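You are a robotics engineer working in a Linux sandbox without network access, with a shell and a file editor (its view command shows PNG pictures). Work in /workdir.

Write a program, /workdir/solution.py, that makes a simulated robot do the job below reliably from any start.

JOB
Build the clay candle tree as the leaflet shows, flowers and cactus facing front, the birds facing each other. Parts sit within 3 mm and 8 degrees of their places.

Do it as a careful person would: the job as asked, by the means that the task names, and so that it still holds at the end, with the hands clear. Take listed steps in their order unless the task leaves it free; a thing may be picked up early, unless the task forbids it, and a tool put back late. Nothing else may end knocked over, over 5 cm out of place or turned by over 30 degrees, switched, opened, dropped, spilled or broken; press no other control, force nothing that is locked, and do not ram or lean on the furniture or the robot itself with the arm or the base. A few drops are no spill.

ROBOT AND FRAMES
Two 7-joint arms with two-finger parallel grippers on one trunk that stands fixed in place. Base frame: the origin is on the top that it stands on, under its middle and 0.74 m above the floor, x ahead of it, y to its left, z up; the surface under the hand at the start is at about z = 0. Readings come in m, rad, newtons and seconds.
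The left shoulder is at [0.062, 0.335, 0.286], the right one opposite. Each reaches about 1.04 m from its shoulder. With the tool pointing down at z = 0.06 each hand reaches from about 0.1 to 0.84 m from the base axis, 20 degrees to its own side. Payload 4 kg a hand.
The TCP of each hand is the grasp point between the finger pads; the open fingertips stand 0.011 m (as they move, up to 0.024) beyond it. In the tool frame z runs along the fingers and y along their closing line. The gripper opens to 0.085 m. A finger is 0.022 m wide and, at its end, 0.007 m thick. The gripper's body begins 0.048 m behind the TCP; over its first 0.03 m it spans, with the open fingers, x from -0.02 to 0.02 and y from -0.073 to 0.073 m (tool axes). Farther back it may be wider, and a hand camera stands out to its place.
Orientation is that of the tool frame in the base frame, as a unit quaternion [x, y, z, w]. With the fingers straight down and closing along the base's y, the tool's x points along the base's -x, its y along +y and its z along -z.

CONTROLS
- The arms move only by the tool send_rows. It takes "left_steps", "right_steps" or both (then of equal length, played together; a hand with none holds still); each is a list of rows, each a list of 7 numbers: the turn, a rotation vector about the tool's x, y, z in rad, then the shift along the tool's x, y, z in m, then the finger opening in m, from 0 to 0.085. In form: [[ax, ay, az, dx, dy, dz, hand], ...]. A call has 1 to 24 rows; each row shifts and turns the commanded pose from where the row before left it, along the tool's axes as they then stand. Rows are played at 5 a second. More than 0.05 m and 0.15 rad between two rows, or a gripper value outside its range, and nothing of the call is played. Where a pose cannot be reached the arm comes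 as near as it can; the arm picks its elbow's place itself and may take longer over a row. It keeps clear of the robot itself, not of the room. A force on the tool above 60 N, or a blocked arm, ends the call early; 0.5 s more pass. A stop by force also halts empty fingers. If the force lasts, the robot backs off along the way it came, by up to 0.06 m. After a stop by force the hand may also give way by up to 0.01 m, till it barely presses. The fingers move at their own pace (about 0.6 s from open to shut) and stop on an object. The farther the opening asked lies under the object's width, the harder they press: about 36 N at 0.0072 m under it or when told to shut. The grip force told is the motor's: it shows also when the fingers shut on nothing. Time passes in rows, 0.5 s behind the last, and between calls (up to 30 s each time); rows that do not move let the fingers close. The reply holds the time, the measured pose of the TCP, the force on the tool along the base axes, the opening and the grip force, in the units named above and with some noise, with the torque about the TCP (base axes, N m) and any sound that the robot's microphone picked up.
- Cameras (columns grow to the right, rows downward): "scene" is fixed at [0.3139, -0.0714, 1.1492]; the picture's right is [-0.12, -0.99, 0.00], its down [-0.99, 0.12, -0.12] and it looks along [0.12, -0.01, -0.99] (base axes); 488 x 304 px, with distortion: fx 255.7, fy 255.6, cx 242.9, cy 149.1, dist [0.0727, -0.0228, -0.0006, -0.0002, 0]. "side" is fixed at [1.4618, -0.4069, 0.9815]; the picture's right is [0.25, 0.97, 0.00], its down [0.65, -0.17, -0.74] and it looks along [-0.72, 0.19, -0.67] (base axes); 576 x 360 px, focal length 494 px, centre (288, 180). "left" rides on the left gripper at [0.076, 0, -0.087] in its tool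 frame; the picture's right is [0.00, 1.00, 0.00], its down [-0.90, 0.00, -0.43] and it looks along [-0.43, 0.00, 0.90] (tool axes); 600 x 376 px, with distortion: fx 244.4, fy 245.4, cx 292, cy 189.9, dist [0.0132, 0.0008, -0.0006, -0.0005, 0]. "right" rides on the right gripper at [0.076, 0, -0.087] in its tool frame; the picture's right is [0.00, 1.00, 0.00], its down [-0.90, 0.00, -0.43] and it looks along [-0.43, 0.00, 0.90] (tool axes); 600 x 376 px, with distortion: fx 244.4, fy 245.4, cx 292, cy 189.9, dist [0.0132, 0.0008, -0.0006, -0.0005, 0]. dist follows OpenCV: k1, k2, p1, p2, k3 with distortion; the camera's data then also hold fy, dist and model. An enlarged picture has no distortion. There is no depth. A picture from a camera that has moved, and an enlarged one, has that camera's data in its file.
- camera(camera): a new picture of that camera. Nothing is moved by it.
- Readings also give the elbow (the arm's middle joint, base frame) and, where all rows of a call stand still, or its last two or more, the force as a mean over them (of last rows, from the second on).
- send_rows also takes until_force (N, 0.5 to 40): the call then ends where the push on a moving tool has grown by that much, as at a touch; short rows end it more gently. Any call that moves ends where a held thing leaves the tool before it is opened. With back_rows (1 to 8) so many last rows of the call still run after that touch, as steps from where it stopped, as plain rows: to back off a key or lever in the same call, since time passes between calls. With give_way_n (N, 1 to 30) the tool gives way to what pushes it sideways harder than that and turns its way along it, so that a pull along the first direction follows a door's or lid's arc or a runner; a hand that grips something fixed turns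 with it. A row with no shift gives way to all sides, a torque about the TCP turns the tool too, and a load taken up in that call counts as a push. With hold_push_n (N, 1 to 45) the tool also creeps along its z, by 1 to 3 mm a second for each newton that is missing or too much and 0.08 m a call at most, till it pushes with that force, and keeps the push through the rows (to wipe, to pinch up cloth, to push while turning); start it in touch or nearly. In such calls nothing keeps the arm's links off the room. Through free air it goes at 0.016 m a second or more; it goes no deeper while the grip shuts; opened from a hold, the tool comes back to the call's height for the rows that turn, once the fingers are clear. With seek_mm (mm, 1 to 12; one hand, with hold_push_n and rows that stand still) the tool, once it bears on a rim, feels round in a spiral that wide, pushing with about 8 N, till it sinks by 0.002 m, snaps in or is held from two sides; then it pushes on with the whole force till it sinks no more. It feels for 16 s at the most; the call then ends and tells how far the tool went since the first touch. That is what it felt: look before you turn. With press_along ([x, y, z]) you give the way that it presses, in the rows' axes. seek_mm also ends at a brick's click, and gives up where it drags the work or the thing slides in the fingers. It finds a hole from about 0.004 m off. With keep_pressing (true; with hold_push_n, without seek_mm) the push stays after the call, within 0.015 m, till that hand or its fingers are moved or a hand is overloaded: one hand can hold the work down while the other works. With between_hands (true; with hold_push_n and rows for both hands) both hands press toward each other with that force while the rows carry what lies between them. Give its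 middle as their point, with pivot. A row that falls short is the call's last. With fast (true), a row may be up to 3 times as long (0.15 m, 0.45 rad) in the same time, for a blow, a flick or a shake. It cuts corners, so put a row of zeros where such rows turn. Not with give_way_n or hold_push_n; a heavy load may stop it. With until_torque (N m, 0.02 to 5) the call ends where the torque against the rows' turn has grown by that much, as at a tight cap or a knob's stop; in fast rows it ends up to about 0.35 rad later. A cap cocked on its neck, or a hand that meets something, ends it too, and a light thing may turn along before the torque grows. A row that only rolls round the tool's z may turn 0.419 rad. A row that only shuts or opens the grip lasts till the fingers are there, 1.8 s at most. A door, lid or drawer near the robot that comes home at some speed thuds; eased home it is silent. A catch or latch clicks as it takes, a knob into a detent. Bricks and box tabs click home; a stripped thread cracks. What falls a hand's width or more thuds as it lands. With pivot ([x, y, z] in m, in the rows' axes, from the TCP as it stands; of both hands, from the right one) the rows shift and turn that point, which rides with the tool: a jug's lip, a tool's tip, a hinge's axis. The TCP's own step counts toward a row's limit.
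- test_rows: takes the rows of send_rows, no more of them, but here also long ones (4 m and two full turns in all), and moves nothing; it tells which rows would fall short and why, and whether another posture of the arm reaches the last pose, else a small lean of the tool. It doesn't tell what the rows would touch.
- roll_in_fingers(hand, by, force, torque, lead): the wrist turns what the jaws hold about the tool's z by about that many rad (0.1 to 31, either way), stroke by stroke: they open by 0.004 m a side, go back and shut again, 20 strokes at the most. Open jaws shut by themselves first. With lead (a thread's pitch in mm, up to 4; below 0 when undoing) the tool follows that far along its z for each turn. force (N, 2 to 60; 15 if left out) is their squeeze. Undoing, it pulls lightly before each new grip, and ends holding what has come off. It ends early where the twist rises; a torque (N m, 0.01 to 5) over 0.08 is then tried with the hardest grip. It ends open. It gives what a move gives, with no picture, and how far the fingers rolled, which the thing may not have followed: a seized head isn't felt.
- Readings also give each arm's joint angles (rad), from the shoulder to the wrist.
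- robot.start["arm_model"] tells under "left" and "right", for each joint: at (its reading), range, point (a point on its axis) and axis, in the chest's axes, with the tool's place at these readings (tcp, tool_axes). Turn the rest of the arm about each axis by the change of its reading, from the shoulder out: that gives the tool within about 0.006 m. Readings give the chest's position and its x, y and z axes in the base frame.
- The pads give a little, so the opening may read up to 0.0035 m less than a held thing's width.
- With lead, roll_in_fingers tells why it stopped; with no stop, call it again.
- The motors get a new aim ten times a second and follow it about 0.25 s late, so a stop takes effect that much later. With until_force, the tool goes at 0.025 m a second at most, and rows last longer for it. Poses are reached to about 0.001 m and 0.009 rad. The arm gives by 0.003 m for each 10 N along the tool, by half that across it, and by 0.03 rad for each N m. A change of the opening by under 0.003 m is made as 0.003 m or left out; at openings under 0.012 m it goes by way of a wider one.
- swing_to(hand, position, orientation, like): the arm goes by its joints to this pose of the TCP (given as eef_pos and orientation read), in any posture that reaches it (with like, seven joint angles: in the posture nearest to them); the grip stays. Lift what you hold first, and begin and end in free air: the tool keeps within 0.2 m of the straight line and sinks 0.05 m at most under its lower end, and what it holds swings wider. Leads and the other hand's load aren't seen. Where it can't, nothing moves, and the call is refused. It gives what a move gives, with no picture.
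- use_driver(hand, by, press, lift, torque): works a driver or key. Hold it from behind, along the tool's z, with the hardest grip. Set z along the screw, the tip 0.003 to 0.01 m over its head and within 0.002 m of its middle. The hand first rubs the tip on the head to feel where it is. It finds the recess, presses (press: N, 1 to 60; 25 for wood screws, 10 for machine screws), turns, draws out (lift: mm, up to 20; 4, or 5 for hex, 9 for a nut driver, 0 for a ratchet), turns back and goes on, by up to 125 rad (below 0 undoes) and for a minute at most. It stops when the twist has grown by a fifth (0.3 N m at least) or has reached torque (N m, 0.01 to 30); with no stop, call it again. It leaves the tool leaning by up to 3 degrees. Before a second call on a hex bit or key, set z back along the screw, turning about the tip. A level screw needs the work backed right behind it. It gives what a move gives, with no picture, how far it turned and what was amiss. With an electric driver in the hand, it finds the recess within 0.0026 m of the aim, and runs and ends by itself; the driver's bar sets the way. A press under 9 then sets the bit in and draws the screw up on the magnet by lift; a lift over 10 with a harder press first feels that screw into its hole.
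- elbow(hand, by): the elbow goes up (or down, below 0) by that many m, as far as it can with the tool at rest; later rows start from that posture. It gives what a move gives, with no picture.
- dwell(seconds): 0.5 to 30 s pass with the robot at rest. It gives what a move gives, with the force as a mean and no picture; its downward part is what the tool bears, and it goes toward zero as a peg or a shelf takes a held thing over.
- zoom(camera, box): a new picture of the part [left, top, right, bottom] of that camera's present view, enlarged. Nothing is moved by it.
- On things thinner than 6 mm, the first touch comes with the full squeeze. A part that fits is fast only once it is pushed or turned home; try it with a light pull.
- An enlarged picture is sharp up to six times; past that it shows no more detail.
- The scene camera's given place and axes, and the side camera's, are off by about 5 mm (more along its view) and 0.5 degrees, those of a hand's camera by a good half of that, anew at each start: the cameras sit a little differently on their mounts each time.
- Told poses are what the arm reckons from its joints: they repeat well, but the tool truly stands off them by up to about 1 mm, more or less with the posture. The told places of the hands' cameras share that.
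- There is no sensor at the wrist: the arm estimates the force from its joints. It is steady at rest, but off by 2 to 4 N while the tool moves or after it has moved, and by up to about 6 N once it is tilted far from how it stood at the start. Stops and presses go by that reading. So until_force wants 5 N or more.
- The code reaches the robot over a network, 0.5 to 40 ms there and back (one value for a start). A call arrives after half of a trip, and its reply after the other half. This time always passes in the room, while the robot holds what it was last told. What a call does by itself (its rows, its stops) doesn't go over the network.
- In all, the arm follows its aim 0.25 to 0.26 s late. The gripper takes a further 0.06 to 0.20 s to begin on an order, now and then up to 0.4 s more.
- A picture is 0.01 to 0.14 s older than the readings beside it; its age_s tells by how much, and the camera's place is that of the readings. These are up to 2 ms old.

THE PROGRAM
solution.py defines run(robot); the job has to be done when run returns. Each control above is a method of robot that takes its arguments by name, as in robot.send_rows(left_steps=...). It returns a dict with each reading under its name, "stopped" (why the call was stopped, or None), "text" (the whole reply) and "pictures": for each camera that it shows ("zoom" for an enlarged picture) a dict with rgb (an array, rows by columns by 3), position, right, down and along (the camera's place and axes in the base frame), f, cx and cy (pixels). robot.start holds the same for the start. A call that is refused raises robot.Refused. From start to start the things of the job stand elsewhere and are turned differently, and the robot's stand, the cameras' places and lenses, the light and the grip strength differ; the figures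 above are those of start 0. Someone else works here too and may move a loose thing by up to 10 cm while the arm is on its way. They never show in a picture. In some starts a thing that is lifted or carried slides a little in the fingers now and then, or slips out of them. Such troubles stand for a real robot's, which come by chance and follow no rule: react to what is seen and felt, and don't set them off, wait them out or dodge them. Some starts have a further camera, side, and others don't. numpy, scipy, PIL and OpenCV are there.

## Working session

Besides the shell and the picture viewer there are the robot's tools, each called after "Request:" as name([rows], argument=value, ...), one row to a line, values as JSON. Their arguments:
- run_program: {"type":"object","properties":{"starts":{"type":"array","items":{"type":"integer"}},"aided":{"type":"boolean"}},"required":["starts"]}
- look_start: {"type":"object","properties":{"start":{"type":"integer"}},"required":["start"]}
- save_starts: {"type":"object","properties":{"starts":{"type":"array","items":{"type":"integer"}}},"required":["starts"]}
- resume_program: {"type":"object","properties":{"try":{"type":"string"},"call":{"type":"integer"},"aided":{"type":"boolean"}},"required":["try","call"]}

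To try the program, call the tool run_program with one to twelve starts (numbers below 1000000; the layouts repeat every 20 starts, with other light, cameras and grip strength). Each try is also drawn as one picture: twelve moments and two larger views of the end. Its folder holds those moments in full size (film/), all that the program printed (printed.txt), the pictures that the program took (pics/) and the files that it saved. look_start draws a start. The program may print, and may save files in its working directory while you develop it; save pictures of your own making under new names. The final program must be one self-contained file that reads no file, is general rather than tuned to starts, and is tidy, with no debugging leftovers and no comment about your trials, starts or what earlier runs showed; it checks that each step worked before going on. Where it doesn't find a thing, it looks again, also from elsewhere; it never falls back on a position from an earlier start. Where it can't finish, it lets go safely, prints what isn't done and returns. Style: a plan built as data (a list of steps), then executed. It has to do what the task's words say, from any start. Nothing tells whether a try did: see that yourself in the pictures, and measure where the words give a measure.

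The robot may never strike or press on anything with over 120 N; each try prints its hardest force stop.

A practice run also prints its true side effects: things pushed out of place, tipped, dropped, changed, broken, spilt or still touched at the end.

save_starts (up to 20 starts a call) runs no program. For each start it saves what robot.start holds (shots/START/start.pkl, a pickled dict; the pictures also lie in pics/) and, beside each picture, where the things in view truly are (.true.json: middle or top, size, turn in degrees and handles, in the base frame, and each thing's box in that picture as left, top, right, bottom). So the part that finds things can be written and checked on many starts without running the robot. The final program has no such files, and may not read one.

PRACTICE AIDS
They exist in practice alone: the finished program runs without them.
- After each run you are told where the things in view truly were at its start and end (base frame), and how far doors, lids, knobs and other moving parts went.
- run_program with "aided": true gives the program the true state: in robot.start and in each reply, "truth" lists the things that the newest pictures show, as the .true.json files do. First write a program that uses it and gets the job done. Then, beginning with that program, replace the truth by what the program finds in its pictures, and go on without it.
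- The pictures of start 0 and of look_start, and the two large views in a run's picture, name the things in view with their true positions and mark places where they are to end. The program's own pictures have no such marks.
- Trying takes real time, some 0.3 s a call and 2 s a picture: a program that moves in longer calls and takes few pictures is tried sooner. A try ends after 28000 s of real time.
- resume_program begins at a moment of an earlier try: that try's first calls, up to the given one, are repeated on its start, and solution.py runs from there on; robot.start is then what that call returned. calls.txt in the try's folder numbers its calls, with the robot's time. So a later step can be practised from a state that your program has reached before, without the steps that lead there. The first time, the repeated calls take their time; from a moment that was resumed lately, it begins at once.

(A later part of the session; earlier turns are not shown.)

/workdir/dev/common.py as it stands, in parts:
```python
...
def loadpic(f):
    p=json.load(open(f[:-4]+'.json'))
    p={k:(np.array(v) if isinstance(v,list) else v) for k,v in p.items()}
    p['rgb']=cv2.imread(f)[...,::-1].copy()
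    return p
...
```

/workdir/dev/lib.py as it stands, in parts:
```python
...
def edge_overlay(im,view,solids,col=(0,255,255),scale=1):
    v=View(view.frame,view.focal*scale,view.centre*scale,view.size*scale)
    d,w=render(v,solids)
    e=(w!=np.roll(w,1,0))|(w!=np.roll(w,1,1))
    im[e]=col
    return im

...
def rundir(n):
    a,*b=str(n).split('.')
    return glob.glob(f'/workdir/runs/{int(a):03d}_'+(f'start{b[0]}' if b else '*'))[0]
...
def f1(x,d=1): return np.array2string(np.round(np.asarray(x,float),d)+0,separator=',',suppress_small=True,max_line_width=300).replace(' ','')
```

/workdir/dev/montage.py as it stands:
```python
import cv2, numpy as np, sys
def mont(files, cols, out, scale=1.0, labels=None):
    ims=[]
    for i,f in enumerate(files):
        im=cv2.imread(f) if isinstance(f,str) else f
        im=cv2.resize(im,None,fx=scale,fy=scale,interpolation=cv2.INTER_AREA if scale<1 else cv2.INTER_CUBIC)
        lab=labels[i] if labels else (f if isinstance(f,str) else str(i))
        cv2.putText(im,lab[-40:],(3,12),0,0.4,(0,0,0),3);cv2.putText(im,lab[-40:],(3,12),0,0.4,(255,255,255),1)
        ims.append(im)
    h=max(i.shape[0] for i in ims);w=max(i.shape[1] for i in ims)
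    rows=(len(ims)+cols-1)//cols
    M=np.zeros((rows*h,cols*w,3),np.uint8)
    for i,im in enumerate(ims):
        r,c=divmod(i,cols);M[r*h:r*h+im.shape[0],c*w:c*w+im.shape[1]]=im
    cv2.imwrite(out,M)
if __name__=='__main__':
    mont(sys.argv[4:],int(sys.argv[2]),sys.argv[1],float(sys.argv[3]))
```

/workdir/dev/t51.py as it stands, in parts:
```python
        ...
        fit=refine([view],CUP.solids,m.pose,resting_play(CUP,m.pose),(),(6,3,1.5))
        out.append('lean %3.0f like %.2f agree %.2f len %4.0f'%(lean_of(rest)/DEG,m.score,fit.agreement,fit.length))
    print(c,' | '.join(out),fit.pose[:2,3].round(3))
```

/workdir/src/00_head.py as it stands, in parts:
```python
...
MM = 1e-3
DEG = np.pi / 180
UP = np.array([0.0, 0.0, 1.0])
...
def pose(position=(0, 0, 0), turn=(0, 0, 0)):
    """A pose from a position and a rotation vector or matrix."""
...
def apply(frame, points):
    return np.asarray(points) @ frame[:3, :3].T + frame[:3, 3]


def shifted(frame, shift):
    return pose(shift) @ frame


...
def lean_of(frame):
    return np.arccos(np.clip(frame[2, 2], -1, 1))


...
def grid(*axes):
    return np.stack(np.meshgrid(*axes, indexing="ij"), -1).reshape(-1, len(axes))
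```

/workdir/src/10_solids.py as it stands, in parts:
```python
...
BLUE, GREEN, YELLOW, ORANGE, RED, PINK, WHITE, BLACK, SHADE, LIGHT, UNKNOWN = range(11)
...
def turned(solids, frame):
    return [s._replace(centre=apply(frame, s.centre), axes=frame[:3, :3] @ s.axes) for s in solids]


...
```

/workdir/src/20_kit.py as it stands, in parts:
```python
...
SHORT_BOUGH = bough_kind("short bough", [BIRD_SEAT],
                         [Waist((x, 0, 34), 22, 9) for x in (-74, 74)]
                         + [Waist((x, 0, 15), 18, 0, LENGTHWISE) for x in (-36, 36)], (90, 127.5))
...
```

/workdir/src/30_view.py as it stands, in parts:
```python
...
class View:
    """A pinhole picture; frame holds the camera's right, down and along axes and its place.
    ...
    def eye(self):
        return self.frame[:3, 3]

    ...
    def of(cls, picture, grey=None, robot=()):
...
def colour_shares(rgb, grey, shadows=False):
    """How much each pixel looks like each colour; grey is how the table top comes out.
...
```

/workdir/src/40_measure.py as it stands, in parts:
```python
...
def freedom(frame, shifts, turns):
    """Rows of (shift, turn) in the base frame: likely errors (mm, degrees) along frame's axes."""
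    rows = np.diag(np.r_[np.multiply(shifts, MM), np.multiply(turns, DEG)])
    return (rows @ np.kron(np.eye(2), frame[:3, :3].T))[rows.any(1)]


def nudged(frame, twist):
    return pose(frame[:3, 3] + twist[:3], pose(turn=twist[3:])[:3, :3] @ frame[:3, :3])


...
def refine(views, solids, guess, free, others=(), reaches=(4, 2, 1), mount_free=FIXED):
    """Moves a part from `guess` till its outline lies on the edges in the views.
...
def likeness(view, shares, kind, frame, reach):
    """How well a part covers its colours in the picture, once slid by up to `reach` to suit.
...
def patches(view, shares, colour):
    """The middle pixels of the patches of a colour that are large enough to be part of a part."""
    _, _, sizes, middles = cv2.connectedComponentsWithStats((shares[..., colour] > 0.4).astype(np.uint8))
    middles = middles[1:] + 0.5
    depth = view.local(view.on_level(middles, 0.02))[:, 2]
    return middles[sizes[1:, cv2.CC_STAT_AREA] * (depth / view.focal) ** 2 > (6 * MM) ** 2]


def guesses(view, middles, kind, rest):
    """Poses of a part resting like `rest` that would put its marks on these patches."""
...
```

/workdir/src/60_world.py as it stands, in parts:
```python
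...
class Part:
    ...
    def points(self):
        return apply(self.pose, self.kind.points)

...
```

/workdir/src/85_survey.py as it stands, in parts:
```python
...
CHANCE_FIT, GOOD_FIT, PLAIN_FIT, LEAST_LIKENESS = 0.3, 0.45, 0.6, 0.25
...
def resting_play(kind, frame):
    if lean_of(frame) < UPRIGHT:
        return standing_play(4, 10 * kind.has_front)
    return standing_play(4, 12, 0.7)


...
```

```bash
cd /workdir && cat src/80_body.py src/50_arm.py
```

```text
# ---------------------------------------------------------------- moving and looking

class Setback(Exception):
    """Something went otherwise than planned, so the step has to be tried again."""


def arm_balls(arm, postures):
    tools, pivots, _ = arm.chain(np.array(postures))
    return np.concatenate([link_balls(pivots), [apply(tool, HAND_BALLS) for tool in tools]], 1)


def separation(arm, postures, places):
    """For each posture of an arm, about the gap that it leaves to balls of its size at these places."""
    return np.linalg.norm(arm_balls(arm, postures)[:, :, None] - places, axis=3).min((1, 2)) - 0.13


class Body:
    """Carries out moves and takes pictures, keeping the arms' states up to date."""

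    def __init__(self, robot):
        self.robot = robot
        self.arms = [Arm(side, robot.start) for side in ("left", "right")]
        self.world = World(self.arms)
        self.lenses = {name: View.of(picture) for name, picture in robot.start["pictures"].items()}

    def other(self, arm):
        return self.arms[arm is self.arms[0]]

    def forgive(self):
        for arm in self.arms:
            arm.shunned = []

    def heed(self, arm, aim, reply):
        """Reads a move's reply and tells why it was stopped, if it was."""
        for either in self.arms:
            either.read(reply)
        distance, angle = gap_between(aim, arm.tool)
        arm.aim = arm.tool if reply["stopped"] or distance > 2.5 * MM or angle > 0.03 else aim
        if arm.load:
            arm.load.pose = arm.tool @ arm.in_hand
            if arm.opening < LEAST_WIDTH:
                part, arm.load, self.world.upset = arm.load, None, True
                self.world.miss(part)
                if gap_between(flattened(part.pose), self.world.built["foot"].pose)[0] < 0.25:
                    self.world.doubt_all()
                raise Setback("the part slipped out")
        return reply["stopped"]

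    def follow(self, arm, tools, **options):
        """Sends the rows that lead through these tool poses."""
        for batch in itertools.batched(tools, 24):
            steps = [inverse(one) @ other for one, other in zip([arm.aim, *batch], batch)]
            rows = [np.r_[turn_vector(step), step[:3, 3], arm.asked].tolist() for step in steps]
            reply = self.robot.send_rows(**{arm.side + "_steps": rows}, **options)
            stopped = self.heed(arm, batch[-1], reply)
            if stopped:
                return stopped
        return None

    def straight(self, arm, tool, stride=0.02, **options):
        distance, angle = gap_between(arm.aim, tool)
        count = 1 + int(max(distance / stride, angle / 0.1))
        return self.follow(arm, [blend(arm.aim, tool, (n + 1) / count) for n in range(count)], **options)

    def settle(self, arm, tool):
        """Goes to a pose nearby through free air, and makes up for what the arm falls short by."""
        for _ in range(3):
            if self.straight(arm, tool):
                break
            if gap_between(arm.tool, tool)[0] < 1.3 * MM:
                return
            arm.aim = arm.tool
        arm.shunned.append(arm.joints)
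        raise Setback("the hand cannot get there")

    def rise(self, arm):
        """Takes a hand that is down among things up, the way it came."""
        porch, height, arm.porch, arm.clear_height = arm.porch, arm.clear_height, None, None
        if porch is not None:
            self.straight(arm, porch, 0.01)
        if height is not None and height > arm.aim[2, 3]:
            self.straight(arm, raised(arm.aim, height - arm.aim[2, 3]))

    def grip(self, arm, opening):
        if opening != arm.asked:
            arm.asked = opening
            self.follow(arm, [arm.aim])

    def swing(self, arm, goal):
        """Swings by the joints, in pieces that stay near enough to a straight line."""
        start, tools = arm.joints, arm.sweep(goal)
        way = tools[:, :3, 3]
        line = np.linspace(way[0], way[-1], len(way))
        if np.linalg.norm(way - line, axis=1).max() > 0.12 or way[:, 2].min() < line[:, 2].min() - 0.03:
            self.swing(arm, (start + goal) / 2)
            return self.swing(arm, goal)
        try:
            stopped = self.heed(arm, tools[-1], self.robot.swing_to(
                hand=arm.side, position=way[-1].tolist(), like=goal.tolist(),
                orientation=Rotation.from_matrix(tools[-1, :3, :3]).as_quat().tolist()))
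        except self.robot.Refused:
            stopped = self.follow(arm, tools[1:])
        if stopped:
            self.back_off(arm, start, goal)
            raise Setback("the arm was stopped on its way")

    def back_off(self, arm, start, goal):
        """Takes an arm that has run into something back, and marks the place as one to keep clear of."""
        met = np.concatenate([apply(tool, arm.cloud()) for tool in arm.sweep(goal)
                              if gap_between(tool, arm.tool)[0] < 0.06])
        self.follow(arm, arm.sweep(start)[1:], until_force=15)
        self.world.bumps.append(met[cKDTree(apply(arm.tool, arm.cloud())).query(met)[0] > TRAVEL_ROOM])

    def go(self, arm, goal, obstacles):
        path = route(arm, goal, obstacles)
        for posture in path:
            self.swing(arm, posture)
            arm.trail.append(posture)
        return bool(path)

    def park(self, arm, gap, places):
        """Folds an arm away, if need be, to leave a gap to these places."""
        if arm.tool[2, 3] > 0.28 and separation(arm, [arm.joints], places)[0] > gap:
            return
        parked = np.array([(turn, *folded[1:6], arm.joints[6]) for folded in FOLDED
                           for turn in np.arange(-2.8, 2.9, 0.2)])
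        obstacles = Obstacles.of(self.world, arm)
        parked = parked[obstacles.allow(arm, parked)]
        nearness = np.exp(-np.minimum(separation(arm, parked, places), gap + 0.05) / 0.06)
        for goal in parked[np.argsort(effort(parked, arm.joints) + 20 * nearness)[:4]]:
            if effort(arm.joints, goal) < 0.3 or self.go(arm, goal, obstacles):
                return

    def travel(self, arm, goal, *later):
        """Brings an arm to a posture, with the other one out of its way there and `later`."""
        path = route(arm, goal, Obstacles.of(self.world, arm, other=False))
        legs = [np.linspace(*ends, 6)[1:] for ends in itertools.pairwise([arm.joints, *path, *later])]
        for gap in (0.1, 0.3) if path else ():
            self.park(self.other(arm), gap, arm_balls(arm, np.concatenate(legs)).reshape(-1, 3))
            obstacles = Obstacles.of(self.world, arm)
            free = obstacles.rooms(arm, goal[None], arm.cloud())[0, :2].min() > 0
            if free and self.go(arm, goal, obstacles):
                return
        arm.shunned.append(goal[:4])
        raise Setback("there is no free way")

    def look_at(self, point, distance, arms, tilt=15, aside=0.0):
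        """Brings a point into the picture of one of the arms, from a side it has not yet seen."""
        options = []
        for arm in arms:
            sight = arm.mount[:3, 3] + distance * arm.mount[:3, :3] @ unit(np.array([aside, -0.15, 1]))
            tools = np.array([pose(point) @ pointing_down(direction * DEG, tilt * DEG) @ pose(-sight)
                              for direction in ALL_ROUND])
            postures = arm.reach(tools)
            tools, postures = tools[np.isfinite(postures[:, 0])], postures[np.isfinite(postures[:, 0])]
            if len(postures):
                free = Obstacles.of(self.world, arm, other=False).allow(arm, postures)
                earlier = [side for spot, side in arm.looks if np.linalg.norm(spot - point) < 0.1]
                sameness = sum(np.maximum(tools[:, :3, 1] @ side, 0) ** 2 for side in earlier)
                costs = effort(arm.joints, postures) + 8 * sameness + arm.strain(postures)
                options += [(cost, arm, posture) for cost, posture in zip(costs[free], postures[free])]
        if not options:
            return None
        _, arm, posture = min(options, key=lambda option: option[0])
        self.travel(arm, posture)
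        arm.looks.append((point, arm.tool[:3, 1]))
        return arm

    def camera_frame(self, camera):
        riding = {arm.side: arm.tool @ arm.mount for arm in self.arms}
        return riding.get(camera, self.lenses[camera].frame)

    def view_of(self, camera, picture):
        view = View.of(picture, self.lenses[camera].grey, self.world.robot())
        view.frame = self.camera_frame(camera)
        return view

    def wide(self, camera, picture=None):
        """A whole picture, which also tells how this camera shows grey."""
        view = self.view_of(camera, picture or self.robot.camera(camera=camera)["pictures"][camera])
        grey = self.world.table_colour(view)
        if grey is not None or view.grey is None:
            view.grey = self.lenses[camera].grey = np.median(view.rgb, (0, 1)) if grey is None else grey
        return view

    def enlarged(self, camera, points, most=6):
        """A picture that is enlarged as far as it still holds the points."""
        lens = self.lenses[camera]
        lens.frame = self.camera_frame(camera)
        pixels = np.clip(lens.project(points), 0, lens.size)
        half = lens.size / 2 * np.clip(((np.ptp(pixels, axis=0) + 16) / lens.size).max(), 1 / most, 1)
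        middle = np.clip((pixels.min(0) + pixels.max(0)) / 2, half, lens.size - half)
        reply = self.robot.zoom(camera=camera, box=np.r_[middle - half, middle + half].round(2).tolist())
        return self.view_of(camera, reply["pictures"]["zoom"])


# ---------------------------------------------------------------- the arms

# Postures with the hand well up, in which an arm can turn about its column.
FOLDED = np.array([(0, 0.05, 0, 1.4, 0, 1.7, 0), (0, -0.3, 0, 1.55, 0, 1.85, 0),
                   (0, 0.45, 0, 1.2, 0, 1.5, 0)])
COLUMN = np.array([(0, 50), (190, 50), (230, 68), (330, 68), (350, 40)])
GUARD = 7  # mm: an arm does not go nearer to a column than this


def effort(postures, others):
    """About how much it takes to swing between postures."""
    change = np.abs(postures - others)
    return change.max(-1) + 0.15 * change.sum(-1)


def bend_of(postures):
    """The lesser of the bends at the elbow and at the wrist; a stretched arm cannot be steered well."""
    return postures[..., [3, 5]].min(-1)


class Arm:
    """One arm: its kinematics, its camera's mount, and its state as last read."""

    def __init__(self, side, start):
        model = start["arm_model"][side]
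        chest = pose(start["chest position"], np.transpose(start["chest axes"]))
        self.side, self.at, self.limits = side, np.array(model["at"]), np.array(model["range"])
        self.pivots = apply(chest, model["point"])
        self.axes = unit(np.array(model["axis"]) @ chest[:3, :3].T)
        self.foot = self.pivots[0] * (1, 1, 0)
        self.read(start)
        self.first_tool = self.aim = self.tool  # rows go on from the aim, not from where the tool got to
        self.mount = inverse(self.tool) @ told_frame(start["pictures"][side])
        self.asked, self.calibrated = min(self.opening, 0.085), False
        self.looks, self.shunned = [], []  # where it has looked from, and postures that have failed
        self.trail = [self.joints]
        self.load = self.in_hand = self.width = self.as_taken = None
        self.porch = self.clear_height = None  # the way out, while the hand is down among things

    def read(self, reply):
        turn = Rotation.from_quat(reply[self.side + "_orientation"]).as_matrix()
        self.tool = pose(reply[self.side + "_eef_pos"], turn)
        self.joints = np.array(reply[self.side + "_joint angles"])
        self.opening = reply[self.side + "_grip_width"]

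    def chain(self, postures):
        """The tool poses, and the joints' pivots and axes, for rows of joint angles."""
        frames = np.tile(np.eye(4), (len(postures), 1, 1))
        pivots, axes = [], []
        for pivot, axis, angles in zip(self.pivots, self.axes, (postures - self.at).T):
            pivots.append(frames[:, :3, :3] @ pivot + frames[:, :3, 3])
            axes.append(frames[:, :3, :3] @ axis)
            frames[:, :3, :3] = frames[:, :3, :3] @ Rotation.from_rotvec(np.outer(angles, axis)).as_matrix()
            frames[:, :3, 3] = pivots[-1] - frames[:, :3, :3] @ pivot
        return frames @ self.first_tool, np.stack(pivots, 1), np.stack(axes, 1)

    def sweep(self, goal):
        """The tool's poses, a short row apart, as the joints turn from where they are to `goal`."""
        return self.chain(np.linspace(self.joints, goal, 3 + int(24 * effort(self.joints, goal))))[0]

    def solve(self, tools, seeds, margin=0.1):
        """Postures near `seeds`, with the same third joint, for tool poses; NaN where none is."""
        tools = np.array(tools)
        postures = np.array(np.broadcast_to(seeds, (len(tools), 7)))
        for step in range(16):
            now, pivots, axes = self.chain(postures)
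            turn = turn_vector(tools[:, :3, :3] @ now[:, :3, :3].transpose(0, 2, 1))
            if step < 2:
                postures[:, 6] += (turn * axes[:, 6]).sum(1)
                continue
            error = np.c_[tools[:, :3, 3] - now[:, :3, 3], 0.3 * turn]
            slopes = np.concatenate([np.cross(axes, now[:, None, :3, 3] - pivots), 0.3 * axes], 2)
            slopes[:, 2] = 0
            square = slopes.transpose(0, 2, 1) @ slopes + 1e-4 * np.eye(6)
            change = (slopes @ np.linalg.solve(square, error[..., None]))[..., 0]
            postures += change / np.maximum(1, 2 * np.abs(change).max(1, keepdims=True))
        postures = wrap(postures)
        good = (np.linalg.norm(error, axis=1) < MM) & (self.slack(postures) > margin)
        return np.where((good & (bend_of(postures) > 0.28))[:, None], postures, np.nan)

    def reach(self, tools, elbow=0.0):
        """Elbow-up postures for tool poses, with the third joint at `elbow`."""
        tools = np.array(tools)
        wrists = tools[:, :3, 3] - 0.31 * tools[:, :3, 2] - self.foot
        seeds = np.tile([0, 0.4, elbow, 1.5, 0, 1.2, 0], (len(tools), 1))
        seeds[:, 0] = np.arctan2(wrists[:, 1], wrists[:, 0]) * self.axes[0, 2]
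        return self.solve(tools, seeds)

    def slack(self, postures):
        return np.minimum(postures - self.limits[:, 0], self.limits[:, 1] - postures).min(-1)

    def mistrust(self, postures):
        failures = sum(effort(failed, postures[..., :len(failed)]) < 0.6 for failed in self.shunned)
        return np.where(failures < 2, 6 * failures, np.inf)

    def strain(self, postures):
        """How poorly postures suit: joints near their ends, a stretched arm, a wrist by a column."""
        wrists = self.chain(postures)[1][:, 5, :2]
        lacks = [0.35 - self.slack(postures), 0.7 - bend_of(postures),
                 0.28 - np.linalg.norm(wrists - self.foot[:2] * (1, -1), axis=1),
                 0.28 - np.linalg.norm(wrists - (-0.15, 0), axis=1)]
        return (3, 5, 15, 15) @ np.maximum(lacks, 0) + self.mistrust(postures)

    def upper_arm(self):
        """The room that the arm takes when it stands as upright as it can."""
        return turned(lathe(UNKNOWN, [(290, 62), (770, 62)]), pose(self.foot))

    def column(self, margin=0):
        return turned(lathe(UNKNOWN, COLUMN + (0, margin)), pose(self.foot))

    def links(self):
        """The moving links as they stand, without the hand."""
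        shoulder, elbow, wrist, flange = self.chain(self.joints[None])[1][0, [1, 3, 5, 6]] / MM
        return (cone(UNKNOWN, shoulder, elbow, 62, 62) + ball(UNKNOWN, elbow, 75)
                + cone(UNKNOWN, elbow, wrist, 60, 52) + ball(UNKNOWN, wrist, 65)
                + cone(UNKNOWN, wrist, flange, 52, 44))

    def hand(self):
        return turned(hand_solids(self.opening / MM), self.tool)

    def solids(self):
        return self.column() + self.links() + self.hand()

    def carried(self):
        return [] if self.load is None else self.load.solids()

    def cloud(self):
        """Points on the hand and its load, in the tool frame."""
        points = hand_points(5 * round(self.opening / MM / 5), 8)
        return points if self.load is None else np.r_[points, apply(self.in_hand, self.load.kind.points[::3])]
```

```bash
cd /workdir && for f in runs/*/printed.txt; do if grep -q "slipped" $f; then d=$(dirname $f); inj=$(grep -c "_DROP\|drop injected\|_drop" $d/solution.py); echo "$d inj=$inj slips=$(grep -c slipped $f) | $(grep -h 'not done\|is built' $f | cut -c1-90)"; fi; done; ls runs | cut -c1-3 | sort | uniq -c | tr '\n' ' '; cat dev/drop.py | head -50; cat dev/lib.py
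```

```text
runs/011_start0 inj=0 slips=1 | not done: long bough, left yellow flower, right yellow flower, left pink flower, right pin
runs/016_start45 inj=0 slips=1 | not done: right cup, top candle, left candle, right candle
runs/016_start47 inj=0 slips=1 | not done: long bough, left yellow flower, right yellow flower, left pink flower, right pin
runs/017_start61 inj=4 slips=1 | not done: right yellow flower, left pink flower, right pink flower, tall bead, short bough
runs/017_start62 inj=4 slips=2 | not done: short bead, left bird, right bird, top cup, left cup, right cup, top candle, lef
runs/017_start63 inj=4 slips=1 | not done: short bough, short bead, left bird, right bird, top cup, left cup, right cup, to
runs/017_start64 inj=4 slips=2 | not done: cactus
runs/017_start66 inj=4 slips=1 | not done: right pink flower, tall bead, short bough, short bead, left bird, right bird, to
runs/017_start67 inj=4 slips=2 | not done: short bead, left bird, right bird, top cup, left cup, right cup, top candle, lef
runs/017_start68 inj=4 slips=1 | not done: right pink flower, short bough, short bead, left bird, right bird, top cup, left
runs/017_start70 inj=4 slips=2 | not done: right candle
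runs/018_start1 inj=0 slips=7 | not done: cactus, left pineapple, right pineapple, long bough, left yellow flower, right y
runs/018_start2 inj=0 slips=7 | not done: cactus, left pineapple, right pineapple, long bough, left yellow flower, right y
runs/018_start3 inj=0 slips=8 | not done: cactus, left pineapple, right pineapple, long bough, left yellow flower, right y
runs/018_start4 inj=0 slips=1 | not done: cactus, left pineapple, right pineapple, long bough, left yellow flower, right y
runs/018_start6 inj=0 slips=1 | not done: cactus, left pineapple, right pineapple, long bough, left yellow flower, right y
runs/018_start7 inj=0 slips=7 | not done: cactus, left pineapple, right pineapple, long bough, left yellow flower, right y
runs/019_start21 inj=0 slips=6 | not done: cactus, left pineapple, right pineapple, long bough, left yellow flower, right y
runs/019_start22 inj=0 slips=10 | not done: cactus, left pineapple, right pineapple, long bough, left yellow flower, right y
runs/019_start23 inj=0 slips=11 | not done: cactus, left pineapple, right pineapple, long bough, left yellow flower, right y
runs/019_start24 inj=0 slips=10 | not done: cactus, left pineapple, right pineapple, long bough, left yellow flower, right y
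runs/019_start26 inj=0 slips=11 | not done: cactus, left pineapple, right pineapple, long bough, left yellow flower, right y
runs/019_start27 inj=0 slips=10 | not done: cactus, left pineapple, right pineapple, long bough, left yellow flower, right y
runs/020_start84 inj=0 slips=1 | not done: tall bead, short bough, short bead, left bird, right bird, top cup, left cup, ri
runs/020_start89 inj=0 slips=2 | the candle tree is built
runs/020_start99 inj=0 slips=2 | the candle tree is built
runs/023_start102 inj=0 slips=1 | the candle tree is built
runs/023_start104 inj=0 slips=1 | the candle tree is built
runs/030_start133 inj=0 slips=1 | the candle tree is built
runs/030_start134 inj=0 slips=1 | the candle tree is built
runs/033_start142 inj=0 slips=1 | not done: short bough, short bead, left bird, right bird, top cup, left cup, right cup, to
      1 002       1 003       1 004       1 005       1 006       1 007       1 008       1 009       1 010       4 011      12 012       3 013      12 014       1 015      12 016       8 017       6 018       6 019      12 020       1 021       1 022      12 023       1 024       1 025       1 026       1 027       1 028      12 029      12 030       1 031       1 032      12 033 
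_DROPS = {}
_b_init, _swing = Builder.__init__, Body.swing
def _init2(self, robot):
    _b_init(self, robot)
    rng = np.random.default_rng(int(abs(robot.start["pictures"]["scene"]["position"][0]) * 1e6))
    kinds = [k for k in KIT if k is not FOOT]
    for i in rng.choice(len(kinds), _NDROPS, replace=False):
        steps = [s for s in PLAN if s.kind is kinds[i]]
        _DROPS[steps[rng.integers(len(steps))].name] = max(rng.uniform(-0.3, 1), 0)
    _log("NOTE drops", *[f"{k}:{v:.1f}" for k, v in _DROPS.items()])
def _swing2(self, arm, goal):
    if arm.load and _ST.get("drop") is not None:
        share = _ST.pop("drop")
        if share > 0.1:
            _swing(self, arm, arm.joints + share * (goal - arm.joints))
        _log("NOTE DROP", arm.load.kind.name, _f(arm.load.pose[:3, 3] / MM, 0))
        self.robot.send_rows(**{arm.side + "_steps": [[0] * 6 + [arm.width * MM + 0.006]] * 3})
        self.follow(arm, [arm.aim])
    _swing(self, arm, goal)
Builder.__init__, Body.swing = _init2, _swing2
_wrap(Builder, "add", before=lambda s, step: _ST.update(drop=_DROPS.pop(step.name, None)))
import glob,sys
sys.path.insert(0,'/workdir/dev')
from common import loadpic,load,truth
from montage import mont
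for _f in sorted(glob.glob('/workdir/src/*.py')):
    exec(compile(open(_f).read(),_f,'exec'),globals())
NM={'clay tree foot':'foot','clay cactus':'cactus','clay pineapple':'pineapple','yellow clay flower':'yellow flower','pink clay flower':'pink flower','clay bird':'bird','candle cup':'cup','red candle':'candle'}
KN={k.name:k for k in KIT}
def edge_overlay(im,view,solids,col=(0,255,255),scale=1):
    v=View(view.frame,view.focal*scale,view.centre*scale,view.size*scale)
    d,w=render(v,solids)
    e=(w!=np.roll(w,1,0))|(w!=np.roll(w,1,1))
    im[e]=col
    return im

import pickle,os,re,time
def rundir(n):
    a,*b=str(n).split('.')
    return glob.glob(f'/workdir/runs/{int(a):03d}_'+(f'start{b[0]}' if b else '*'))[0]
def start_of(n):
    r=rundir(n)
    st=pickle.load(open(r+'/start.pkl','rb')) if os.path.exists(r+'/start.pkl') else dict(load(int(r.split('start')[-1])))
    st['pictures']={os.path.basename(f)[4:-4]:loadpic(f) for f in glob.glob(r+'/pics/000_*.png')}
    return st
def calls_of(n):
    """yields (call number, name, kw, reply with pictures)"""
    r=rundir(n);files=[f for f in sorted(glob.glob(r+'/pics/*.png'),key=lambda f:int(os.path.basename(f).split('_')[0])) if not os.path.basename(f).startswith('000_')];i=0;c=0
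    for name,kw,rep in pickle.load(open(r+'/replies.pkl','rb')):
        if isinstance(rep,str): yield c,name,kw,rep;continue
        c+=1
        if name in('camera','zoom'):
            f=files[i];i+=1;rep['file']=f
        yield c,name,kw,rep
class Fake:
    class Refused(Exception): pass
    def __init__(s,n): s.start=start_of(n)
def replay(n,upto=10**9):
    """yields (call, body, camera, is_zoom, picture loader)"""
    b=Body(Fake(n))
    for cam in('scene','left','right'): b.world.find_furniture(b.wide(cam,b.robot.start['pictures'][cam]))
    for c,name,kw,rep in calls_of(n):
        if c>upto: break
        if isinstance(rep,str): continue
        if 'left_eef_pos' in rep:
            for a in b.arms: a.read(rep)
        if 'file' in rep and rep['file'] is not None: yield c,b,kw['camera'],name=='zoom',(lambda f=rep['file']:loadpic(f))
def hooks():
    os.makedirs('/tmp/ov',exist_ok=True)
    for f in glob.glob('/tmp/ov/*'): os.remove(f)
    exec(open('/workdir/dev/hooks.py').read().replace('with open("log.txt", "a") as f:\n        f.write(line + "\\n")','print(line)'),globals())
    _ST['dir']='/tmp/ov/'
def fits_of(n):
    """the fits of a run with their views rebuilt; and the tool poses per call"""
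    files={};reps={}
    for c,name,kw,rep in calls_of(n):
        if isinstance(rep,str): continue
        reps[c]=(name,kw,rep)
        if 'file' in rep: files[c]=rep['file']
    def mk(v):
        frame,focal,centre,size,grey,robot,call=v
        rgb=View.of(loadpic(files[call])).rgb
        return View(frame,focal,centre,size,rgb,grey,[Solid(*s) for s in robot])
    out=[]
    for c,name,views,solids,guess,free,others,reaches,p,agree in pickle.load(open(rundir(n)+'/fits.pkl','rb')):
        out.append(dict(c=c,name=name,views=(lambda views=views:[mk(v) for v in views]),solids=[Solid(*s) for s in solids],guess=guess,free=free,others=[Solid(*s) for s in others],reaches=reaches,pose=p,agree=agree))
    return out,reps
def tool_of(reps,c,side):
    while side+'_eef_pos' not in reps[c][2]: c-=1
    r=reps[c][2];return pose(r[side+'_eef_pos'],Rotation.from_quat(r[side+'_orientation']).as_matrix())
def f1(x,d=1): return np.array2string(np.round(np.asarray(x,float),d)+0,separator=',',suppress_small=True,max_line_width=300).replace(' ','')
```

```bash
cd /workdir && cat dev/pics.py && ./py dev/pics.py 33.142 3 301 305 306 309 310 313 316 317 320
```

```text
"""pics.py run.start columns n n n: montage of pictures by call number"""
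import sys,glob,os,cv2,numpy as np
a,b=sys.argv[1].split('.');r=glob.glob(f'/workdir/runs/{int(a):03d}_start{b}')[0];cols=int(sys.argv[2]);ims=[]
calls=[int(l.split()[0]) for l in open(r+'/calls.txt') if l.split()[-1] in('camera','zoom')]
fs=[f for f in sorted(glob.glob(r+'/pics/*.png'),key=lambda f:int(os.path.basename(f).split('_')[0])) if not os.path.basename(f).startswith('000_')]
F=dict(zip(calls,fs));W=min(1800//cols,600)
for n in sys.argv[3:]:
    im=cv2.resize(cv2.imread(F[int(n)]),(W,W*376//600));cv2.putText(im,n,(5,22),0,.7,(0,0,255),2);ims.append(im)
while len(ims)%cols: ims.append(ims[0]*0)
cv2.imwrite('/tmp/a.png',np.vstack([np.hstack(ims[i:i+cols]) for i in range(0,len(ims),cols)]));print(len(calls),len(fs))
219 219
```

View /tmp/a.png

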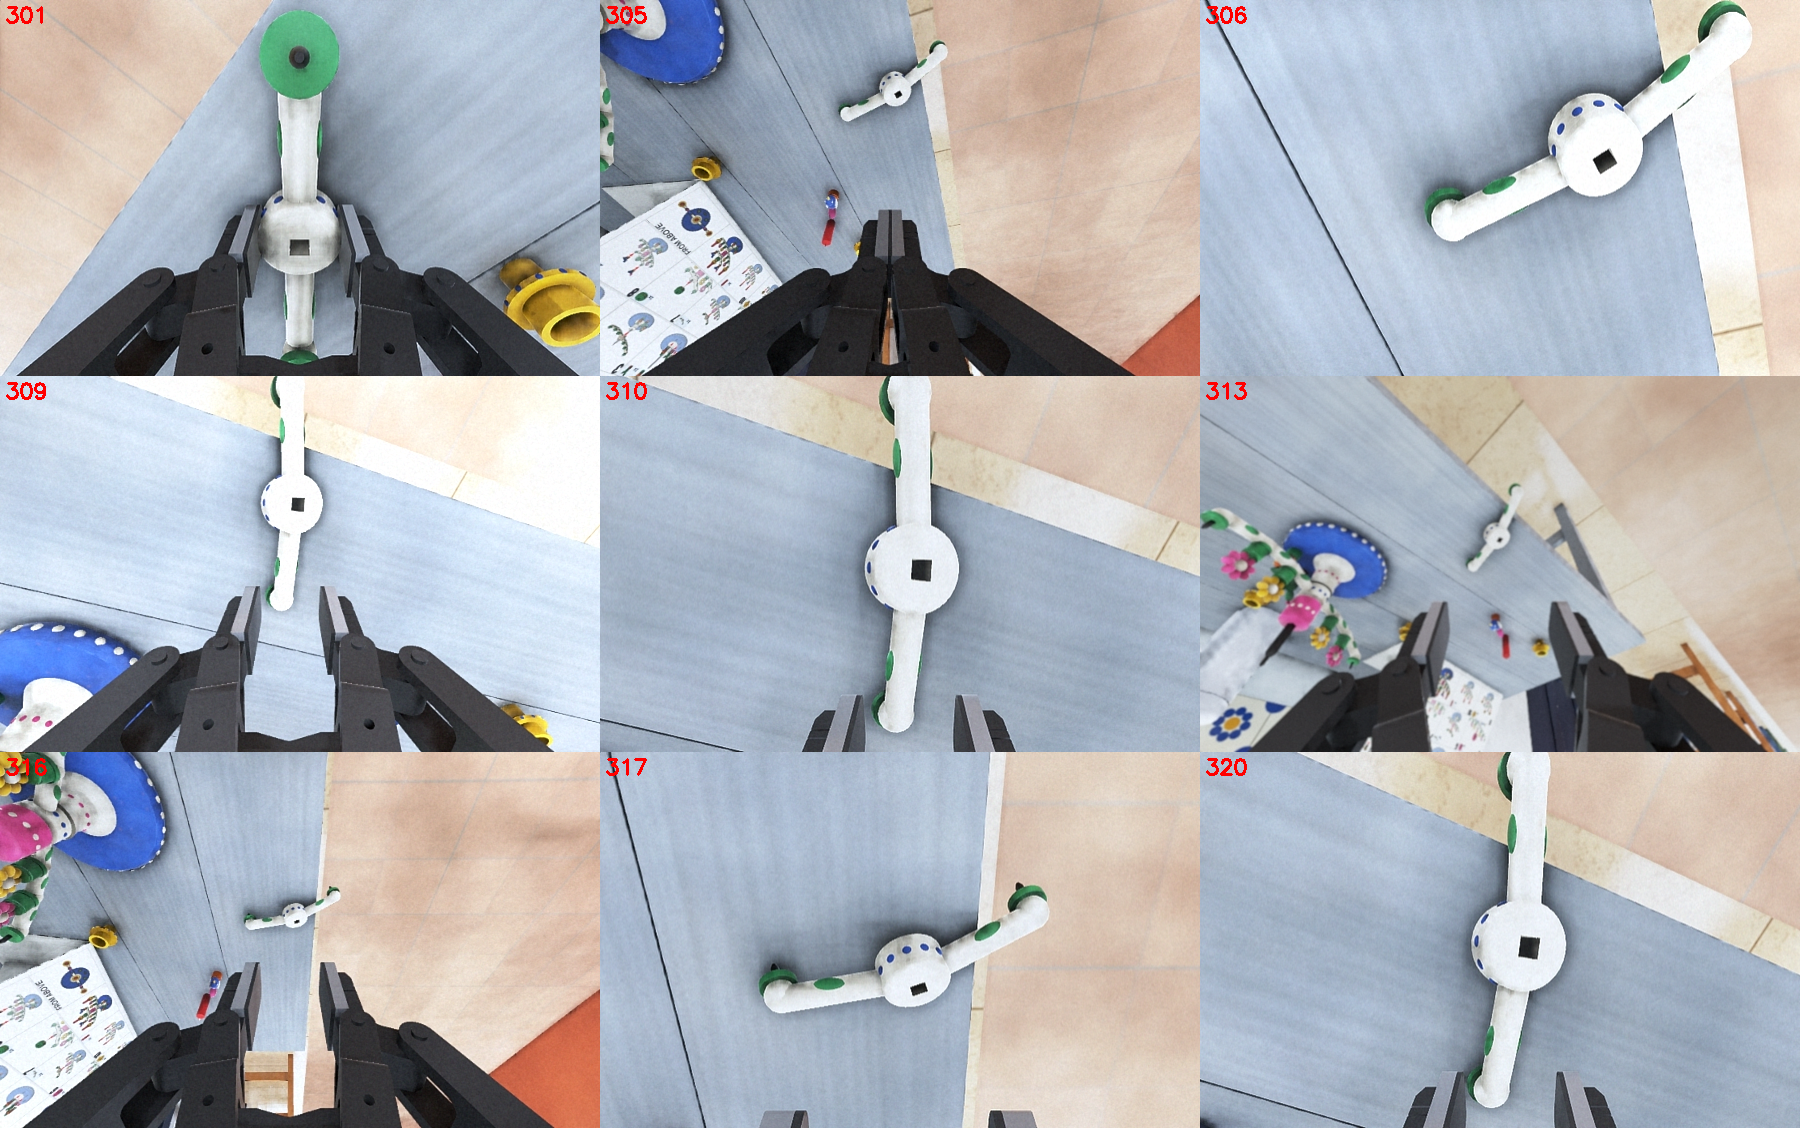

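```bash
cd /workdir/dev && cat > t52.py <<'E'
"""free fits of the overhanging bough in 33.142"""
from lib import *
r=rundir('33.142')
calls=[int(l.split()[0]) for l in open(r+'/calls.txt') if l.split()[-1] in('camera','zoom')]
fs=[f for f in sorted(glob.glob(r+'/pics/*.png'),key=lambda f:int(os.path.basename(f).split('_')[0])) if not os.path.basename(f).startswith('000_')]
F=dict(zip(calls,fs));K=SHORT_BOUGH;ims=[]
for c in (306,310,317,320):
    view=View.of(loadpic(F[c]));view.grey=np.median(view.rgb[200:, :60],(0,1))
    shares=colour_shares(view.rgb,view.grey);middles=patches(view,shares,GREEN)
    starts=[]
    for rest in [np.eye(4)]+K.falls:
        g=guesses(view,middles,K,rest)
        if not g: print(c,'no guess',lean_of(rest));continue
        m=max([likeness(view,shares,K,f,0.006) for f in g],key=lambda m:m.score)
        fit=refine([view],K.solids,m.pose,resting_play(K,m.pose),(),(6,3,1.5))
        print(c,'lean %3.0f like %.2f agree %.2f len %4.0f'%(lean_of(rest)/DEG,m.score,fit.agreement,fit.length),f1(fit.pose[:3,3]/MM,0))
        starts.append(fit.pose)
    if not starts: starts=last
    last=starts
    t=time.time();fits=[]
    for s in starts:
        centre=apply(s,K.points.mean(0))
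        for tw in grid([-25,0,25],[-25,0,25],[0])*DEG:
            st=nudged(pose(centre),np.r_[0,0,0,tw])@shifted(s,-centre)
            fits.append(refine([view],K.solids,st,freedom(np.eye(4),(6,6,8),(15,15,10)),(),(14,10,6,3,1.5)))
    fits.sort(key=lambda f:-(f.agreement-CHANCE_FIT)*f.length)
    for f in fits[:4]: print('   agree %.2f len %4.0f lean %.0f'%(f.agreement,f.length,lean_of(f.pose)/DEG),f1(apply(f.pose,UP*K.height/2)/MM,0),f1(f.pose[:3,2],2))
    print('   %.1f s'%(time.time()-t))
    ims.append(edge_overlay(np.ascontiguousarray(view.rgb[...,::-1].astype(np.uint8)),view,turned(K.solids,fits[0].pose),(0,0,255)))
cv2.imwrite('/tmp/a.png',np.vstack([np.hstack(ims[:2]),np.hstack(ims[2:])]))
E
../py t52.py
```

```text
306 no guess 0.0
306 lean  90 like 0.35 agree 0.13 len  481 [539.,-63.,19.]
306 lean 128 like 0.45 agree 0.28 len  410 [594.,-96.,31.]
   agree 0.61 len  421 lean 157 [580.,-87.,10.] [-0.4,0.03,-0.92]
   agree 0.61 len  419 lean 157 [580.,-87.,10.] [-0.38,0.02,-0.92]
   agree 0.60 len  413 lean 157 [580.,-87.,10.] [-0.39,0.03,-0.92]
   agree 0.60 len  413 lean 156 [580.,-87.,10.] [-0.41,0.04,-0.91]
   2.5 s
310 no guess 0.0
310 no guess 1.5707963267948966
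310 lean 128 like 0.30 agree 0.15 len  364 [600.,-98.,31.]
   agree 0.69 len  321 lean 158 [586.,-87.,10.] [-0.38,0.01,-0.93]
   agree 0.69 len  321 lean 158 [586.,-87.,10.] [-0.38,0.01,-0.93]
   agree 0.69 len  316 lean 158 [586.,-87.,10.] [-0.38,0.01,-0.93]
   agree 0.39 len  323 lean 150 [583.,-94.,26.] [-0.33,0.38,-0.87]
   1.1 s
317 no guess 0.0
317 lean  90 like 0.32 agree 0.13 len  506 [594.,-93.,19.]
317 lean 128 like 0.39 agree 0.31 len  412 [590.,-95.,31.]
   agree 0.69 len  394 lean 157 [580.,-89.,8.] [-0.39,0.01,-0.92]
   agree 0.69 len  397 lean 157 [580.,-89.,8.] [-0.38,0.01,-0.92]
   agree 0.69 len  392 lean 157 [580.,-89.,8.] [-0.38,0.01,-0.92]
   agree 0.68 len  395 lean 157 [580.,-89.,8.] [-0.39,0.01,-0.92]
   2.3 s
320 no guess 0.0
320 no guess 1.5707963267948966
320 lean 128 like 0.31 agree 0.24 len  372 [601.,-102.,31.]
   agree 0.70 len  308 lean 158 [586.,-87.,10.] [-0.38,0.01,-0.93]
   agree 0.50 len  308 lean 151 [583.,-94.,26.] [-0.31,0.37,-0.87]
   agree 0.48 len  313 lean 151 [583.,-94.,26.] [-0.31,0.37,-0.88]
   agree 0.43 len  283 lean 144 [587.,-93.,14.] [-0.12,0.57,-0.81]
   1.4 s
```

```bash
cd /workdir && cat dev/ed.py && sed -n 15,98p src/00_head.py && git status --short 2>/dev/null | head -3; cp -r src /tmp/src_v3 && cp -r src dev/src_v3
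```

```text
def sub(f,a,b,n=1):
    import glob
    if not f.endswith('.py'): f=glob.glob(f'/workdir/src/{f}*.py')[0]
    s=open(f).read();assert a in s,(f,a);open(f,'w').write(s.replace(a,b,n))
def between(f,a,b,new):
    import glob
    if not f.endswith('.py'): f=glob.glob(f'/workdir/src/{f}*.py')[0]
    s=open(f).read();i=s.index(a);j=s.index(b,i+1) if b else len(s);open(f,'w').write(s[:i]+new+s[j:])
from scipy.spatial.transform import Rotation

MM = 1e-3
DEG = np.pi / 180
UP = np.array([0.0, 0.0, 1.0])
UPRIGHT = 0.55  # a part that leans less than this stands, or comes to stand


# ---------------------------------------------------------------- poses (4 x 4 matrices)

def pose(position=(0, 0, 0), turn=(0, 0, 0)):
    """A pose from a position and a rotation vector or matrix."""
    result = np.eye(4)
    turn = np.asarray(turn, float)
    result[:3, :3] = turn if turn.ndim == 2 else cv2.Rodrigues(turn)[0]
    result[:3, 3] = position
    return result


def yawed(angle):
    return pose(turn=(0, 0, angle))


def inverse(frame):
    return pose(-frame[:3, :3].T @ frame[:3, 3], frame[:3, :3].T)


def apply(frame, points):
    return np.asarray(points) @ frame[:3, :3].T + frame[:3, 3]


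def shifted(frame, shift):
    return pose(shift) @ frame


def raised(frame, height):
    return shifted(frame, UP * height)


def turn_vector(matrix):
    return Rotation.from_matrix(matrix[..., :3, :3]).as_rotvec()


def gap_between(one, other):
    """Distance and angle between two poses."""
    change = inverse(one) @ other
    return np.linalg.norm(change[:3, 3]), np.linalg.norm(turn_vector(change))


def blend(one, other, share):
    turn = turn_vector(inverse(one) @ other) * share
    return shifted(one @ pose(turn=turn), (other[:3, 3] - one[:3, 3]) * share)


def yaw_of(frame):
    return np.arctan2(frame[1, 0], frame[0, 0])


def flattened(frame):
    return pose(frame[:3, 3] * (1, 1, 0), UP * yaw_of(frame))


def lean_of(frame):
    return np.arccos(np.clip(frame[2, 2], -1, 1))


def unit(vectors):
    return vectors / (np.linalg.norm(vectors, axis=-1, keepdims=True) + 1e-12)


def frame_about(axis):
    """A rotation matrix whose third column is the given direction."""
    axis = unit(np.asarray(axis, float))
    side = unit(np.cross([0, 1, 0] if abs(axis[1]) < 0.9 else [1, 0, 0], axis))
    return np.stack([side, np.cross(axis, side), axis], 1)


def wrap(angle, period=2 * np.pi):
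    return (angle + period / 2) % period - period / 2


def grid(*axes):
    return np.stack(np.meshgrid(*axes, indexing="ij"), -1).reshape(-1, len(axes))
```

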